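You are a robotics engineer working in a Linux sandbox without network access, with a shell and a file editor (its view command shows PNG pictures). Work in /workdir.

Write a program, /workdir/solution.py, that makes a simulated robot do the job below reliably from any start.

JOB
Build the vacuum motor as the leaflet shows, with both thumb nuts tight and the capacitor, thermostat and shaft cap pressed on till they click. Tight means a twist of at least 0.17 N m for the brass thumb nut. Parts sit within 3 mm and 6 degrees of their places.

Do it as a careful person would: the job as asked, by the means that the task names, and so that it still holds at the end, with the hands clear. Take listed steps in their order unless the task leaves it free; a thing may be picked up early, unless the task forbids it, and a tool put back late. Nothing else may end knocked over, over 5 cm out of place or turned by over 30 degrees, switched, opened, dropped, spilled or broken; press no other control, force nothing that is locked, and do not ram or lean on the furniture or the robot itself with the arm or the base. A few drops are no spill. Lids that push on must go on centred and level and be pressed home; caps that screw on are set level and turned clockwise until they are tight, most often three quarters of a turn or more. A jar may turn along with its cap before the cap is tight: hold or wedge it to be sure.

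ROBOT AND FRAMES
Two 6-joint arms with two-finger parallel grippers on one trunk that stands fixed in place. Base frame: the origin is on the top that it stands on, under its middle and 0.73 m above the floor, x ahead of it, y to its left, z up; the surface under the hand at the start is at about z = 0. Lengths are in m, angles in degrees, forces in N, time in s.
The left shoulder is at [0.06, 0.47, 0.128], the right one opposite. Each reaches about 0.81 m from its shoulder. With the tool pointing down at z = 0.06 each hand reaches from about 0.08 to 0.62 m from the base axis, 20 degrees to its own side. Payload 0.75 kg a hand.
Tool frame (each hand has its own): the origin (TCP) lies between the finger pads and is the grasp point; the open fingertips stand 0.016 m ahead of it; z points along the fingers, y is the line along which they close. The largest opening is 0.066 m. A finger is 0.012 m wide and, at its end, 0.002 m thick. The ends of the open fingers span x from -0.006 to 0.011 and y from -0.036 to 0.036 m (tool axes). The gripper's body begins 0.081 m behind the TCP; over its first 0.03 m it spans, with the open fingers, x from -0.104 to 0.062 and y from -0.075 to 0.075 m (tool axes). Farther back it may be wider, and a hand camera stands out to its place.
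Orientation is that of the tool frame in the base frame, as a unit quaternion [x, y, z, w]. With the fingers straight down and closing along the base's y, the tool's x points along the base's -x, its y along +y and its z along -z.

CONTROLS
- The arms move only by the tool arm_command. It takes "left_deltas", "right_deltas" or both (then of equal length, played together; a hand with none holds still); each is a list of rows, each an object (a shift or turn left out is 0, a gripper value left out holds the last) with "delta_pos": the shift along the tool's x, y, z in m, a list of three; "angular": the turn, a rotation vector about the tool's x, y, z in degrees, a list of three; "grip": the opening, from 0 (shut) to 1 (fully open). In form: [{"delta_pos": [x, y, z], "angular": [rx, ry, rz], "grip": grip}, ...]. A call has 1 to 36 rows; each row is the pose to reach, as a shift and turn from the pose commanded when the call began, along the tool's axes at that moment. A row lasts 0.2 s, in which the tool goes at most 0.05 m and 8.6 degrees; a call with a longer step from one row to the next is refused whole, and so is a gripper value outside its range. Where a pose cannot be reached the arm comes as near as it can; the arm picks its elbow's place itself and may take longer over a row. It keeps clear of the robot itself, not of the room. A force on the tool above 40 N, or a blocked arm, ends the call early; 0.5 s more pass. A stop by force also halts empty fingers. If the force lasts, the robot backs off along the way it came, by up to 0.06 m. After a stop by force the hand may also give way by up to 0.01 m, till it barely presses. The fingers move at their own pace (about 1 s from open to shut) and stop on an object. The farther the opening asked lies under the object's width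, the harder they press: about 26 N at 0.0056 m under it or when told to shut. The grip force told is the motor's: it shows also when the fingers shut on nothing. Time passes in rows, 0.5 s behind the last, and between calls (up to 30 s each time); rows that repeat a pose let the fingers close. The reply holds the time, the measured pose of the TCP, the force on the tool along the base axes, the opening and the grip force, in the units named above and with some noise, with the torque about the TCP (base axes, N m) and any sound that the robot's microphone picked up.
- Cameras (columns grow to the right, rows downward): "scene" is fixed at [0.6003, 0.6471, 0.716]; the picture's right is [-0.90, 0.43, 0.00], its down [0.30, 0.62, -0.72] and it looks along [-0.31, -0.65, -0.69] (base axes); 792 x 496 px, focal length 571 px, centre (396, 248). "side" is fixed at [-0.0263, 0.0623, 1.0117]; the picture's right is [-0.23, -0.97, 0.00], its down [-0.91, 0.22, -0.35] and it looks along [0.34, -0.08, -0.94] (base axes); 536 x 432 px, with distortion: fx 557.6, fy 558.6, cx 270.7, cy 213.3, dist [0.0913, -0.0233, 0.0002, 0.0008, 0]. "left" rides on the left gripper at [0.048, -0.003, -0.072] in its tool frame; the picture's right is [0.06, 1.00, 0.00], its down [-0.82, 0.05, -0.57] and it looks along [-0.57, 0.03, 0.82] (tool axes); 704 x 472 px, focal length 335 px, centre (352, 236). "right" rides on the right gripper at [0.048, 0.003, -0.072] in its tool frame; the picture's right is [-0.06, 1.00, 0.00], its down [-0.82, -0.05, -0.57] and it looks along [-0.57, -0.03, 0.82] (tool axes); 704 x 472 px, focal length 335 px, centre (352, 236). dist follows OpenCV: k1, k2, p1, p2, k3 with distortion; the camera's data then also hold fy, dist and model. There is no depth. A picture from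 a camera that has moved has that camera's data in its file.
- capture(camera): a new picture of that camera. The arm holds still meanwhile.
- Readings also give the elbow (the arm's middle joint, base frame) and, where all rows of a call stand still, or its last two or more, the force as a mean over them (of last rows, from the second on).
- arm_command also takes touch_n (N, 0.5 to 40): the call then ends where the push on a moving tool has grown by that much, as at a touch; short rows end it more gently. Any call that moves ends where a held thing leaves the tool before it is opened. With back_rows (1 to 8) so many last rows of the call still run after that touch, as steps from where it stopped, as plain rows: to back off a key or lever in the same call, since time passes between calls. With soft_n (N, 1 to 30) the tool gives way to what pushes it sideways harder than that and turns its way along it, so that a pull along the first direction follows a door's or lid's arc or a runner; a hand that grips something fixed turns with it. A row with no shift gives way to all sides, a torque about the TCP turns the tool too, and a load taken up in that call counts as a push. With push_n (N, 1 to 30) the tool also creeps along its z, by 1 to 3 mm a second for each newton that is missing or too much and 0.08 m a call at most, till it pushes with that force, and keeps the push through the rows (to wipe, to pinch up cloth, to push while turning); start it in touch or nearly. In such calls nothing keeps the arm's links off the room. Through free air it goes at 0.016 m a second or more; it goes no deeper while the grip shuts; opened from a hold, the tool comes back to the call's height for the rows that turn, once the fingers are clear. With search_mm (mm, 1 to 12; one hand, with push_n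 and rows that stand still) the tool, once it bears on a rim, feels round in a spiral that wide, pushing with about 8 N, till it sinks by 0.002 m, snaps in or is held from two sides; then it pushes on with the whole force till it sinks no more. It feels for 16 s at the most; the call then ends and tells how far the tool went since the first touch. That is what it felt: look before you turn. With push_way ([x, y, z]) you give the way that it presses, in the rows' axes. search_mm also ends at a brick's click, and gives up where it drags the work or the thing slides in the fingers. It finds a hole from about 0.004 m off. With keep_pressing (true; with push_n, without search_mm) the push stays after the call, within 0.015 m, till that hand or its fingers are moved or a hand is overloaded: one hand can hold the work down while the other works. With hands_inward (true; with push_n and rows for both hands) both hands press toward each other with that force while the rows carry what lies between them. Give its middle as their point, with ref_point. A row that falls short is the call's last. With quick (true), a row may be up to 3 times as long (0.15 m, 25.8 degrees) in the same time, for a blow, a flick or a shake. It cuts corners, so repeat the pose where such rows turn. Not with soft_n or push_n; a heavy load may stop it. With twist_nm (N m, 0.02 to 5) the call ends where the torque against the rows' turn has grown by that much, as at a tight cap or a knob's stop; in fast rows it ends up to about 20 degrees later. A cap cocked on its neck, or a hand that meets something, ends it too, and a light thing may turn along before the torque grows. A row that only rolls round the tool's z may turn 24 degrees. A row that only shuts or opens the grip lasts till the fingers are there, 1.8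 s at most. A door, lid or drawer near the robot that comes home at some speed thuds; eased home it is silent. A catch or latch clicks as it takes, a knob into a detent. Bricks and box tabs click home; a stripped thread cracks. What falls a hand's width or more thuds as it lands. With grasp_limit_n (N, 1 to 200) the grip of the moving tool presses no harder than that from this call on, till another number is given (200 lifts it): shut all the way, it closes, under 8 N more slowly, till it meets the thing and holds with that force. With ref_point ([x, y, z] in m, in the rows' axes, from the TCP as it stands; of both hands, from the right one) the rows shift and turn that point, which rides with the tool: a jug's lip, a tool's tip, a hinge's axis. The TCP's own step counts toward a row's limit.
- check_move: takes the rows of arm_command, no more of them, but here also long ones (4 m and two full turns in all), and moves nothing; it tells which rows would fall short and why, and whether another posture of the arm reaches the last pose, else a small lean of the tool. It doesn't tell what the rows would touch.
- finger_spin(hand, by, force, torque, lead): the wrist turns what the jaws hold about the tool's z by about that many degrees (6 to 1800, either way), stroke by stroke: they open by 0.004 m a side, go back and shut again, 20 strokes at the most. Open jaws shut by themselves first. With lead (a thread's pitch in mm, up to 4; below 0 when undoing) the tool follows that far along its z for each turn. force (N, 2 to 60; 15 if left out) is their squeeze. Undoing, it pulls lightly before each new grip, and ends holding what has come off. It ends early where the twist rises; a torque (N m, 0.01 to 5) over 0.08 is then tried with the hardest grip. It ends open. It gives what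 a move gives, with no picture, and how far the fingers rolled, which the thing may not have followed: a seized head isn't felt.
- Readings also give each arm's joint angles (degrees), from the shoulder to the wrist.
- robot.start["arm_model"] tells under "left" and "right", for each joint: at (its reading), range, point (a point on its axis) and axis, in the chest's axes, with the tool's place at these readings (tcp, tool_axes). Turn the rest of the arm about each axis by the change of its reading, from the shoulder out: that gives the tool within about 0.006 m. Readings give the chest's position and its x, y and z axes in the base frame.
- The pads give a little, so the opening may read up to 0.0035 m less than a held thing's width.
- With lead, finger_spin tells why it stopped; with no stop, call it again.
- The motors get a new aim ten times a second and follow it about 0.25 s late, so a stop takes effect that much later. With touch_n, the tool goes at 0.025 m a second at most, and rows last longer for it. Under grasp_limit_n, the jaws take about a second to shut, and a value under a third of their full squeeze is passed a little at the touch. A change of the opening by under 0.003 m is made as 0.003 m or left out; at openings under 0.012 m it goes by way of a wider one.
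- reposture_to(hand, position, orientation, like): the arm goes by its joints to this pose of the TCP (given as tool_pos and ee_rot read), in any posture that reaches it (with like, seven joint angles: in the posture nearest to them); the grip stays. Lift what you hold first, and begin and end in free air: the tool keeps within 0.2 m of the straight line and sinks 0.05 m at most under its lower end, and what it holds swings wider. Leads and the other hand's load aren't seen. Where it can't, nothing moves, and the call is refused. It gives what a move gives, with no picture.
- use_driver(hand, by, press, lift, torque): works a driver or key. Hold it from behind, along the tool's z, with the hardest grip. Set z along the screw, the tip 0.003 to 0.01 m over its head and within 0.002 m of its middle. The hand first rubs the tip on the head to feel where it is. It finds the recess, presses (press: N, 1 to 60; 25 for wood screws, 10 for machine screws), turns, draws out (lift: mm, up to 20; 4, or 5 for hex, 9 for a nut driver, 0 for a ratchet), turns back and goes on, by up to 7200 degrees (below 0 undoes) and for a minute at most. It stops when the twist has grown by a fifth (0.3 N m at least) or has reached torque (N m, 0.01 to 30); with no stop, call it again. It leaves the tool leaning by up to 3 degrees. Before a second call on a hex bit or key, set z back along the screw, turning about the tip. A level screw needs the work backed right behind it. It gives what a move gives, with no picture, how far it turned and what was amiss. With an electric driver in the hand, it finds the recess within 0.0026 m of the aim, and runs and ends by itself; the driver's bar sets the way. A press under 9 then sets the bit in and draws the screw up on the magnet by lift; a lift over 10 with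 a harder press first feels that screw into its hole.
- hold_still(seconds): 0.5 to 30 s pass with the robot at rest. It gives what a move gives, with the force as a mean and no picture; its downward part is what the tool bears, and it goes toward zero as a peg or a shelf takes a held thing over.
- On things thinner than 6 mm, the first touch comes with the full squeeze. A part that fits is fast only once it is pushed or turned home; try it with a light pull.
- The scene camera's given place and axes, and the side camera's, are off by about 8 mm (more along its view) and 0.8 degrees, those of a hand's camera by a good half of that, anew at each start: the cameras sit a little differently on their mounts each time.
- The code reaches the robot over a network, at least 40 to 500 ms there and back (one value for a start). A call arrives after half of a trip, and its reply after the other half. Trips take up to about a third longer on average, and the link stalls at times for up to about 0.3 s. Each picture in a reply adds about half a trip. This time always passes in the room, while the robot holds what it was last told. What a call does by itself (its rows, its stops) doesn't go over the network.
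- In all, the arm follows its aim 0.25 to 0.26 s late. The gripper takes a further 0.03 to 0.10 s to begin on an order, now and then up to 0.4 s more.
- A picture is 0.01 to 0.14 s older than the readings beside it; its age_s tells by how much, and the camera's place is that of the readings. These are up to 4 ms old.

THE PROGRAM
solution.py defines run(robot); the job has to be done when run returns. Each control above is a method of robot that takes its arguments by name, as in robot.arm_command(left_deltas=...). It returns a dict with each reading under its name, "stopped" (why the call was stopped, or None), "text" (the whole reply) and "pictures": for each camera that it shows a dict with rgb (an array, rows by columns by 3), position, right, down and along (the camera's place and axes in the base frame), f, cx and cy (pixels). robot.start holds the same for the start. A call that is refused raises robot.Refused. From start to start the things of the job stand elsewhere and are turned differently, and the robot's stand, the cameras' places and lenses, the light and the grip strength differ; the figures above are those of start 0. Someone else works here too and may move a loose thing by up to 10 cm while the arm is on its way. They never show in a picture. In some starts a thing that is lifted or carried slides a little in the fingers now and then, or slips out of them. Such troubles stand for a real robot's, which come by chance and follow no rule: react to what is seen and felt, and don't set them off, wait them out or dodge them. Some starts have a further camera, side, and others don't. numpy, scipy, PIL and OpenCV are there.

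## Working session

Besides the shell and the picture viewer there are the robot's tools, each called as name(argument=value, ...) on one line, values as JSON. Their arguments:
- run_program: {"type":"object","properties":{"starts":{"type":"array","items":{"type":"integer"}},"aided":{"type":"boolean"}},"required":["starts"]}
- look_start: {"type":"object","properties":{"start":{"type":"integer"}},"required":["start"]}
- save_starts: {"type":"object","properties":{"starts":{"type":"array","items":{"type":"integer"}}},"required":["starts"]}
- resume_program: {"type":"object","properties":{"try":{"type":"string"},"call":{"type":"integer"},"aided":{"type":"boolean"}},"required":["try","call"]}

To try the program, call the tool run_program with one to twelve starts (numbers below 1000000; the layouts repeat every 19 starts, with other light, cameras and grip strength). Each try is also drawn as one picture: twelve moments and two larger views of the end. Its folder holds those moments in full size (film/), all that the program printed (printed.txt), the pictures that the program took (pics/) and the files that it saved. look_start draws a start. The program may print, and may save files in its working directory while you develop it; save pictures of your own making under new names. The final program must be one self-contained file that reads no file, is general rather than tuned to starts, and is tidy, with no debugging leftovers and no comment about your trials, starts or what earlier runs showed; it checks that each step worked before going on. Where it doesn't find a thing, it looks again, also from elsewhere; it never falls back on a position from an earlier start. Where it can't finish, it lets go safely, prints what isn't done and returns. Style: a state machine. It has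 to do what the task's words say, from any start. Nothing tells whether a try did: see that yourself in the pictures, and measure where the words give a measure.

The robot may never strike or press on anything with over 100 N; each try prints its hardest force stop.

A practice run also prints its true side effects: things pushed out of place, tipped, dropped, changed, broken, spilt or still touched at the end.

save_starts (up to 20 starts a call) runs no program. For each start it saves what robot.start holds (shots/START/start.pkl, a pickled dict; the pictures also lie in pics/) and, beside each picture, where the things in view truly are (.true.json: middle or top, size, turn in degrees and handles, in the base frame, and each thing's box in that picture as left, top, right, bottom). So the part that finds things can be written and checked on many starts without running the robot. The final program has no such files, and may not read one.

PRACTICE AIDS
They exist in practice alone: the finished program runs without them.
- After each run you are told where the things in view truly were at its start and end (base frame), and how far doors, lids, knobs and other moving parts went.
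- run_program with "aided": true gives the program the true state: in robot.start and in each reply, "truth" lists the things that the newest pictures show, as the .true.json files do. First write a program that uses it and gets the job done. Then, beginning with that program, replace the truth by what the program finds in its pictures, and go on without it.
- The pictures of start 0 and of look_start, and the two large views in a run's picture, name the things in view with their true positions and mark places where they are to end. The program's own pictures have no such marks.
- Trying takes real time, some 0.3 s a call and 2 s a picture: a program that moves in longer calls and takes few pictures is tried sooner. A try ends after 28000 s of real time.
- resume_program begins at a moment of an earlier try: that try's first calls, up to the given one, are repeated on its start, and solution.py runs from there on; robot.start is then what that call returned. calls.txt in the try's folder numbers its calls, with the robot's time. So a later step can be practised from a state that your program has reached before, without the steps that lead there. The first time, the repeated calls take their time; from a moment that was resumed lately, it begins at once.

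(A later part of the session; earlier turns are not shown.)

```bash
cd /workdir && cat src/70_plan.py src/75_steps.py src/80_track.py
```

```text
# ---------------------------------------------------------------- choosing arm, grasp and resting places

class Grasp:
    """A way to hold a part: frame is the tool's pose in the part's frame, bite how far the tips pass the pinch."""

    def __init__(self, grip, lean, bite, narrowest):
        y, z, closing, width = grip
        axes = swing(Y, closing) @ tool_axes(lean, 0)
        self.frame = pose(axes, np.array([0, y, z]) * MM - axes @ (TIP - bite * MM * Z))
        self.width, self.lean = width * MM, lean
        self.cost = (5 - bite) / 6 + 3 * (width > 2 * narrowest)


@functools.lru_cache(maxsize=None)
def grasps_of(kind):
    leans = [lean for lean in range(-180, 180, 5) if lean % 10 == 0 or abs(lean) in (5, 45, 135)]
    narrowest = min(width for *_, width in kind.grips)
    grasps = [Grasp(grip, lean, bite, narrowest) for grip in kind.grips for lean in leans for bite in (5, 3, 1)]
    return [grasp for grasp in grasps if hand_distances(kind.shape.cloud, grasp.frame, grasp.width + 0.003).min() > 0]


def round_about(obstacles, place):
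    """The obstacles that matter to a hand at a place; the farther ones are thinned out."""
    away = np.linalg.norm(obstacles[:, :2] - place[:2], axis=1)
    close = (away < 0.07) & (obstacles[:, 2] > place[2] - 0.025)
    return np.vstack([obstacles[close], thinned(obstacles[~close & (away < 0.26)], 0.008)])


class Site:
    """A place at which a part is taken or left, in any of some like poses.

    The hand must be free there and up to rise above it.
    A choice is the index of an arm and a grasp. Its cost is a hopeful guess until it has been settled.
    screens are (shape, pose) bodies that had better not hide the part from the hand's camera.
    Where the part is to be turned, the wrist needs room to roll and the arm should not be at full stretch.
    """

    def __init__(self, scene, kind, frames, obstacles, rise=0.045, slack=0.014, least=0.002, leans=(-58, 58),
                 turning=False, screens=()):
        self.scene, self.kind, self.frames, self.obstacles = scene, kind, frames, obstacles
        self.rise, self.slack, self.least, self.screens = rise, slack, least, screens
        self.choices, self.stances = list(itertools.product(scene.arms, grasps_of(kind))), {}
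        tools = frames @ np.array([grasp.frame for grasp in grasps_of(kind)])[:, None]
        self.strains = np.vstack([self.strains_of(arm, tools, leans, turning) for arm in scene.arms])
        self.costs = self.strains.min(1) + 0.4

    def opening(self, grasp):
        return min(grasp.width + self.slack, OPENING)

    def strains_of(self, arm, tools, leans, turning):
        """For each grasp and each of the part's like poses, how awkward it is for the arm; infinite if out of reach."""
        lean, askew = np.degrees(np.arctan2(-tools[..., 2, 0], -tools[..., 2, 2])), abs(tools[..., 2, 1])
        usable = (lean > leans[0] - 2) & (lean < leans[1] + 2) & (askew < 0.55)
        joints = arm.joints_for(np.array([tools[usable], shift(z=self.rise) @ tools[usable]]), 1)
        spare, (twist, _, rolled) = arm.spare(joints).min(0), abs(joints[0, :, 3:].T)
        strains = 2 * askew + abs(lean - leans[1] / 5) / (10 + 1.2 * leans[1]) + np.where(usable, 0, np.inf)
        strains[usable] += np.where(spare > 2, 4 / np.maximum(spare, 1) + twist / 120 + rolled / 500, np.inf)
        if turning:
            stretch = np.linalg.norm((self.frames[0, :3, 3] - arm.shoulder)[:2])
            strains[usable] += np.where(rolled < 110, 150 * max(stretch - 0.52, 0), np.inf)
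        return strains.astype(np.float32)

    def settle(self, choice):
        """Finds the best of the part's like poses for a choice, and its true cost; returns whether that was news."""
        if choice in self.stances:
            return False
        (arm, grasp), strains = self.choices[choice], self.strains[choice]
        self.costs[choice], self.stances[choice] = np.inf, None
        for twin in np.argsort(strains):
            if strains[twin] + 0.4 < self.costs[choice]:
                tool = self.frames[twin] @ grasp.frame
                cost, over = strains[twin] + self.crowding(arm, tool, grasp), shift(z=self.rise) @ tool
                if cost < self.costs[choice]:
                    cost += 2 * (self.scene.way_out(arm, over, self.opening(grasp), self.obstacles) is None)
                if cost < self.costs[choice]:
                    self.costs[choice], self.stances[choice] = cost, self.frames[twin]
        return True

    def crowding(self, arm, tool, grasp):
        fingers = body = 1.0
        for height in np.linspace(0, self.rise, 2 + int(self.rise / 0.04)):
            room = self.scene.clearance(arm, shift(z=height) @ tool, self.opening(grasp), self.obstacles)
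            fingers, body = np.minimum((fingers, body), room)
            if fingers < self.least - 0.0015 or body < 0.003:
                return math.inf
        to_camera = inverse(shift(z=self.rise - 0.01) @ tool @ arm.mount)
        part = apply(inverse(grasp.frame @ arm.mount), self.kind.shape.cloud[::40])
        covered = hidden(part, [(shape, to_camera @ frame) for shape, frame in self.screens]).mean()
        return 0.002 / (fingers - self.least + 0.002) + 0.003 / body + (0.006 / body) ** 3 + 1.5 * covered


class Move:
    """One arm takes a part at one site and leaves it at another."""

    def __init__(self, source, choice, target):
        self.source, self.choice, self.target = source, choice, target
        self.arm, self.grasp = source.choices[choice]
        self.start, self.end = source.stances.get(choice), target.stances.get(choice)
        self.cost = self.grasp.cost + source.costs[choice] + target.costs[choice]


def hopeful_chain(source, stops, goal, dislikes):
    """The cheapest moves from the source to the goal, by the costs as they are known so far."""
    sites = [goal] + stops
    costs, onward = np.array([site.costs for site in sites]), np.r_[0, np.full(len(stops), np.inf)]
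    for _ in range(4):
        in_hand = dislikes + (costs + onward[:, None]).min(0)
        onward[1:] = (costs[1:] + in_hand).min(1)
    chain, site = [], source
    while site is not goal and (site.costs + in_hand).min() < np.inf:
        choice = (site.costs + in_hand).argmin()
        chain.append(Move(site, choice, sites[(costs[:, choice] + onward).argmin()]))
        site = chain[-1].target
    return chain


def best_chain(source, stops, goal, toll):
    """Settles the costs along the hopeful chain until it holds. A move costs a toll, more if its like has failed."""
    failures = [sum(used is arm and abs(failed.lean - grasp.lean) < 12 for used, failed in source.scene.failed)
                for arm, grasp in source.choices]
    dislikes = np.float32([toll + grasp.cost for _, grasp in source.choices]) + np.float32(failures)
    while True:
        chain = hopeful_chain(source, stops, goal, dislikes)
        ends = [(site, move.choice) for move in chain for site in (move.source, move.target)]
        if not any(site.settle(choice) for site, choice in ends[-1:] + ends):
            return chain


def free_spots(scene, thing, obstacles, count=5):
    """Places on the bench with the most room for the part and for the hand, not near each other."""
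    grid = np.mgrid[0.10:0.46:0.012, -0.36:0.36:0.012].reshape(2, -1).T
    room = cKDTree(obstacles[:, :2]).query(grid)[0]
    elbowroom = cKDTree(obstacles[obstacles[:, 2] > 0.1, :2]).query(grid)[0]
    edge = abs(np.minimum(grid - scene.mat[0], scene.mat[1] - grid).min(1))
    reach = np.min([np.linalg.norm(grid - arm.shoulder[:2], axis=1) for arm in scene.arms], 0)
    size = min(thing.kind.shape.radius, 0.05)
    worth = np.minimum(room - size, 0.055) - 0.06 * abs(grid[:, 1]) + 0.2 * np.minimum(reach - 0.3, 0)
    worth += np.minimum(elbowroom - 0.1, 0) / 2
    worth += 0.3 * np.minimum(grid[:, 0] - 0.15, 0)
    worth[(edge < size + 0.012) | (room < size + 0.012)] = -np.inf
    spots = []
    while len(spots) < count and worth.max() > -np.inf:
        spots.append(grid[worth.argmax()])
        worth[np.linalg.norm(grid - spots[-1], axis=1) < 0.09] = -np.inf
    return spots


def rests(scene, kind, place, obstacles):
    """The sites at which a part can be put down at a place, upright or on its side."""
    shape, obstacles = kind.shape, round_about(obstacles, np.r_[place, 0])
    plan = cKDTree(obstacles[:, :2])
    for rotation in itertools.chain(*kind.postures(30)):
        cloud = (shape.cloud - shape.centre) @ rotation.T
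        cloud += [*place, scene.ground(place) - cloud[:, 2].min()]
        level = np.ptp(scene.ground(cloud[cloud[:, 2] < cloud[:, 2].min() + 0.014], 0.006)) == 0
        if rotation[2, 2] > -0.01 and level and plan.query(cloud[::4, :2])[0].min() > 0.01:
            yield Site(scene, kind, pose(rotation, cloud[0] - rotation @ shape.cloud[0]) @ kind.twins(), obstacles)


def next_move(scene, thing, goal, toll):
    """The move that takes a part to its goal or, if no grasp suits both ends, to a better resting place."""
    obstacles = scene.obstacles([thing])
    sunk = 0 if thing.slant else scene.ground(thing.centre) - apply(thing.frame, thing.kind.shape.cloud)[:, 2].min()
    frames = shift(z=np.clip(sunk, -0.004, 0.012)) @ thing.frame @ thing.kind.twins()
    source = Site(scene, thing.kind, frames, round_about(obstacles, thing.frame[:3, 3]))
    chain = best_chain(source, [], goal, toll)
    if not chain or chain[0].cost > goal.costs.min() + 3 + toll:
        places = free_spots(scene, thing, obstacles)
        stops = [site for place in places for site in rests(scene, thing.kind, place, obstacles)]
        chain = best_chain(source, stops, goal, toll)
    return chain[0] if chain else None


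# ---------------------------------------------------------------- the leaflet

HOVER = 0.018
THREAD_START = 0.006
ELBOWROOM = 0.006
FREE_TURNING, MOST_TURNING = 1600, 4000
# Twists as the wrist reads them, some 0.04 N m over what the nut gets. Each further tug at a snug nut asks for less.
SNUG_TWIST, TIGHT_TWISTS = 0.12, (0.31, 0.27, 0.24, 0.22, 0.21)


class Step:
    """A part goes to a place on the housing.

    On its way down something has to enter at each gate: a height above the place, and the members that it meets there.
    """

    def __init__(self, name, place, gates, yaw=0, ending="rest", leans=(-50, 50), drop=0):
        self.kind, self.ending, self.leans = KINDS[name], ending, leans
        self.place = pose(about(Z, yaw), np.array(place) * MM)
        self.gates, self.drop = [(height * MM, mates) for height, mates in gates], drop * MM

    def site(self, scene, thing):
        frames = scene.housing @ shift(z=self.drop) @ self.place @ self.kind.twins()
        obstacles = round_about(scene.obstacles([thing]), frames[0, :3, 3])
        return Site(scene, self.kind, frames[frames[:, 2, 2] > 0], obstacles, rise=self.gates[0][0] + HOVER,
                    slack=0.007, least=0.0005, leans=self.leans, turning=self.ending == "screw", screens=scene.bodies())


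STEPS = [
    Step("thermostat", (27, -41.8, DECK), [(5.5, [])], ending="click", leans=(-30, 30)),
    Step("capacitor", (-26, -40.9, DECK), [(5.7, [])], ending="click", leans=(-30, 30)),
    Step("bearing", (0, 0, DECK), [(4.6, [])], drop=2),
    *[Step("steel spacer", (s * STUD, 0, DECK), [(114, [rod])]) for s, rod in zip(SIDES, RODS)],
    Step("field coil", (0, 0, 69), [(82, RODS)]),
    Step("armature", (0, 0, 32), [(73, [COIL]), (24, [])], leans=(-56, 56)),
    Step("brush plate", (0, 0, 98.2), [(77, [ARMATURE]), (60, RODS), (22.5, [])]),
    *[Step("brush", (0, s * PIN, 120.4), [(11.5, [PLATE])], yaw=90 - 90 * s) for s in SIDES],
    *[Step("nylon spacer", (s * STUD, 0, 120.4), [(37.6, [rod])]) for s, rod in zip(SIDES, RODS)],
    Step("end bracket", (0, 0, 139.4), [(52.6, [ARMATURE]), (18.6, RODS)]),
    *[Step("thumb nut", (s * STUD, 0, 145.2), [(12.8, [rod])], ending="screw", leans=(0, 10))
      for s, rod in zip(SIDES, RODS)],
    Step("bearing", (0, 0, 145.2), [(46.8, [ARMATURE]), (4.7, [BRACKET])], drop=2),
    Step("fan", (0, 0, 158), [(34, [ARMATURE])]),
    Step("shaft cap", (0, 0, 182), [(10, [ARMATURE])], ending="click", leans=(-30, 30))]


# ---------------------------------------------------------------- following a held part

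def sight_noise(frame, vagueness):
    """How far a good fit may be off: little across the line of sight, more along it, most for vague, slender things."""
    shifts = np.array([0.6, 0.6, 6 * vagueness]) * np.linalg.norm(frame[:3, 3])
    return variance(shifts, 0.3 * vagueness, swing(Z, frame[:3, 3]))


class Carry:
    """A part in the fingers, and where its goal lies as the arm that holds it reckons.

    The unknowns are four poses: the part's in the hand, that of the goal on a perfect motor,
    that of the other hand's camera, and the play of the member that the part meets at the goal.
    """

    def __init__(self, scene, move):
        self.scene, self.arm, self.kind, self.grasp = scene, move.arm, move.source.kind, move.grasp
        self.held, self.spot, self.eye, self.play = inverse(move.grasp.frame), scene.housing, np.eye(4), np.eye(4)
        self.place, self.members, self.mates = np.eye(4), [], []
        self.doubt = np.zeros((24, 24))
        self.loosen(2.0, 4.0)

    @property
    def part(self):
        return self.arm.tool @ self.held

    @property
    def goal(self):
        return self.spot @ self.play

    @property
    def offset(self):
        """The part's pose as seen from its goal."""
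        return inverse(self.goal) @ self.part

    @property
    def holds(self):
        return self.arm.width > 0.4 * self.grasp.width

    def loosen(self, slide, swivel):
        """Allows for the part having slid and swivelled between the pads."""
        pinch = TIP - 0.004 * Z - self.held[:3, 3]
        self.doubt[:6, :6] += variance(np.array([1, 0.15, 1]) * slide, np.array([0.3, 1, 0.3]) * swivel, pivot=pinch)

    def drift(self, millimetres):
        """Allows for the housing having been pushed, and for the arm not having moved quite as it read."""
        self.doubt[6:12, 6:12] += variance(millimetres, 0.3 * millimetres)

    def aim_at(self, place, mates):
        """Takes a place on the housing as the goal."""
        self.spot, self.place, self.play, self.mates = self.spot @ inverse(self.place) @ place, place, np.eye(4), mates
        self.members = [(shape, inverse(place) @ seat) for shape, seat in self.scene.built]
        self.doubt[6:], self.doubt[:, 6:] = 0, 0
        self.doubt[6:12, 6:12] = variance(3, 1)
        if ARMATURE in mates:
            self.doubt[18:, 18:] = variance(0.4, (0.8, 0.8, 0.01), pivot=(0.05 - place[2, 3]) * Z)
        elif mates:
            self.doubt[18:, 18:] = variance(0.5, (0.2, 0.2, 0.7), pivot=inverse(place)[:3, 3] * [1, 1, 0])

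    def measure(self, picture, body, least=0.4, share=0.15, **options):
        """Fits the "part", the "motor" or the "mate" in a picture and learns from it; returns the score, 0 if poor."""
        tool, own = self.arm.tool, picture.arm is self.arm

        def changed(change):
            return map(nudge, (self.held, self.spot, self.eye, self.play), change.reshape(4, 6))

        def predict(change, body=body):
            held, spot, eye, play = changed(change)
            camera = tool @ self.arm.mount if own else eye
            return inverse(camera) @ {"part": tool @ held, "motor": spot, "mate": spot @ play}[body]

        pieces = [("part", self.kind.shape, np.eye(4))] + [
            ("mate" if shape in self.mates else "motor", shape, seat) for shape, seat in self.members]
        frames = {name: predict(np.zeros(24), name) for name in ("part", "motor", "mate")}
        members = [(shape, seat) for name, shape, seat in pieces if name == body]
        screens = [(shape, frames[name] @ seat) for name, shape, seat in pieces if name != body]
        screens += [] if own else hand_at(frames["part"] @ inverse(self.held), self.grasp.width)
        vagueness = {"motor": 1, "mate": 8, "part": 1 if own else max(1, 0.05 / self.kind.shape.radius)}[body]
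        noise = functools.partial(sight_noise, vagueness=vagueness)
        found, change, doubt = fit_and_learn(picture, members, predict, self.doubt, noise, screens=screens, **options)
        if found.score < least or found.shown < share:
            return 0
        self.held, self.spot, self.eye, self.play = changed(change)
        self.doubt = doubt
        return found.score

    def guess(self):
        """A copy in which to try another account of a picture."""
        other = copy.copy(self)
        other.doubt = self.doubt.copy()
        return other

    def adopt(self, guess):
        vars(self).update(vars(guess))

    def check(self, picture):
        """Finds the part in its own hand's picture, whether it has stayed put in the fingers or slid down."""
        if not self.holds:
            raise Trouble("the part is not in the fingers")
        to_camera = inverse(self.arm.tool @ self.arm.mount)
        motor = [(shape, to_camera @ self.spot @ seat) for shape, seat in self.members]
        if hidden(apply(to_camera @ self.part, self.kind.shape.cloud[::9]), motor).mean() > 0.5:
            return self.loosen(0.7, 1.5)
        before = self.guess()
        self.loosen(0.3, 1)
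        best = self.measure(picture, "part", least=0.33, tries=9)
        for drop in (0, 0.005, 0.01):
            if drop == 0 or best < SURE_FIT:
                slid = before.guess()
                slid.loosen(3, 6)
                slid.held = shift(*-drop * self.arm.tool[2, :3]) @ slid.held
                score = slid.measure(picture, "part", slide=30, tries=24)
                if score > best + 0.05:
                    best = score
                    self.adopt(slid)
        if not best:
            raise Trouble("the part is not in the fingers")

    def observe(self, picture, spread, slide=0, **options):
        """The scores of the motor and, in the other hand's picture, the part; that hand may be off by spread mm."""
        own = picture.arm is self.arm
        if not own:
            self.eye = self.spot @ inverse(self.scene.housing @ self.place) @ picture.camera
            self.doubt[12:18], self.doubt[:, 12:18] = 0, 0
            self.doubt[12:18, 12:18] = variance(spread, spread / 4)
        motor = self.measure(picture, "motor", slide=slide, **options)
        if motor and self.mates:
            self.measure(picture, "mate", tries=9)
        return [motor] if own else [motor, motor and self.measure(picture, "part", slide=slide / 2, **options)]

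    def watch(self, picture):
        """Learns from either hand's picture, seeking farther where things have moved; tells if it shows the motor."""
        before, own = self.guess(), picture.arm is self.arm
        scores = self.observe(picture, 4, tries=9)
        for yaw in (0, -7, 7, -14) if own else (0,):
            if min(scores) < (0.5 if yaw else SURE_FIT):
                lost = before.guess()
                if own:
                    lost.spot = lost.spot @ pose(about(Z, yaw))
                    lost.drift(7)
                else:
                    lost.loosen(1, 1)
                    lost.doubt[:12, :12] *= 12
                others = lost.observe(picture, 8, slide=45, least=0.48, tries=27)
                if sum(others) > sum(scores) + 0.06:
                    scores = others
                    self.adopt(lost)
        return scores[0] > 0

    def glimpse(self, picture):
        """Learns from a picture that shows little more of the motor than the tip of the member at the gate."""
        self.drift(1)
        self.measure(picture, "mate", least=0.48, share=0.05, slide=30, tries=9)

    def tool_for(self, frame, grasp=None):
        """The tool pose that brings the part to a pose; for a round part, turned as it is or as a grasp has it."""
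        if not self.kind.period:
            part = self.part if grasp is None else frame @ grasp @ self.held
            frame = pose(swing(part[:3, 2], frame[:3, 2]) @ part[:3, :3], frame[:3, 3])
        return frame @ inverse(self.held)

    def tool_at(self, height, aside=(0, 0)):
        """The tool pose that holds the part upright at a height above the goal."""
        return self.tool_for(self.spot @ pose(about(Z, heading(self.play[:3, 0])), self.play[:3, 3] + [*aside, height]))

    def coaxial(self):
        """The tool pose with the fingertips at the goal and the wrist's axis as upright as the arm's reach allows."""
        wrist = self.arm.wrist_at(self.arm.tool)
        axes = swing(wrist[:3, 2], -self.spot[:3, 2]) @ wrist[:3, :3]
        upright = pose(axes, self.goal[:3, 3] - axes[:, 2] * TIP[2])
        return self.arm.within_reach(upright @ inverse(wrist) @ self.arm.tool)

    def room(self, tools, opening):
        """How far the hand stays from the motor at each of some poses."""
        motor = np.vstack([apply(self.spot @ seat, shape.cloud) for shape, seat in self.members])
        return np.array([hand_distances(motor, tool, opening).min() for tool in tools])

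    def sweep(self, opening):
        """The ends of the nearest range of angles through which the wrist can roll well clear of the motor."""
        joints, rolls = self.arm.joints, np.arange(-162, 163, 3)
        room = self.room([self.arm.tool_at(np.r_[joints[:5], roll]) for roll in rolls], opening)
        free = room > np.clip(0.6 * room.max(), 0.002, 0.0045)
        ranges = [rolls[run] for run, in ndimage.find_objects(ndimage.label(free)[0])]
        return min(ranges, key=lambda each: abs(each - joints[5]).min(), default=joints[5:])[[0, -1]]

    def take_nut(self, roll):
        """Lets go of a nut and grips it again with the wrist rolled to an angle."""
        self.arm.regrip(roll, self.grasp.width + ELBOWROOM)
        if self.arm.width < self.grasp.width - 0.0035:
            raise Trouble("the nut is not between the fingers")

    def sink(self, height, aside, slack):
        """Lowers the part to a height above the goal, with a little push if it lags; returns whether it got there."""
        self.arm.glide(self.tool_at(height, aside), pace=0.004, free=False)
        if 0 < self.offset[2, 3] - height - slack < 0.0025:
            self.arm.shove(0.003)
        return self.offset[2, 3] < height + slack

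    @property
    def bottomed(self):
        """Whether the part is through its gate and the fingers, resting on the motor, can take it no deeper."""
        return self.offset[2, 3] < -0.0012 and self.room([self.arm.tool], self.grasp.width)[0] < 0.001

    def way_up(self, step):
        """How far the part has to rise to be free of the motor."""
        rise = step.gates[0][0] + HOVER + step.place[2, 3] - self.place[2, 3] - self.offset[2, 3]
        return max(rise, 0) if self.members else 0


def lookout(scene, arm, target, blockers, obstacles, unlike=()):
    """Tool poses from which the arm's camera has a free view of some points, the best first.

    blockers are (shape, pose) bodies that may hide them; unlike are lines of sight that are known already.
    The higher the points are, the more room the picture leaves for what is under them.
    """
    middle, options = target.mean(0), []
    dip = 12 + 120 * middle[2]
    for distance, slant, aside in itertools.product((0.17, 0.2, 0.24, 0.29), (34, 48, 62), range(-120, 121, 20)):
        towards = heading(middle - arm.shoulder) + aside
        tool = viewpoint(arm, middle, distance, tool_axes(slant - dip, towards), about(Y, -dip)[:, 2])
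        joints = arm.joints_for(tool)
        if arm.spare(joints) > 2 and min(scene.clearance(arm, tool, OPENING, obstacles)) > 0.02:
            to_camera, line = inverse(tool @ arm.mount), about(Z, towards)[:, 0]
            covered = hidden(apply(to_camera, target), [(shape, to_camera @ frame) for shape, frame in blockers]).mean()
            likeness = max([(unit(line[:2]) @ unit(known[:2])) ** 2 for known in unlike], default=0)
            cost = 2 * covered + likeness + 5 * distance + abs(aside) / 150 + abs(slant - 53) / 60
            options.append((cost + max(abs(joints[0]) - 90, 0) / 30, tool))
    return [tool for _, tool in sorted(options, key=lambda option: option[0])]
```

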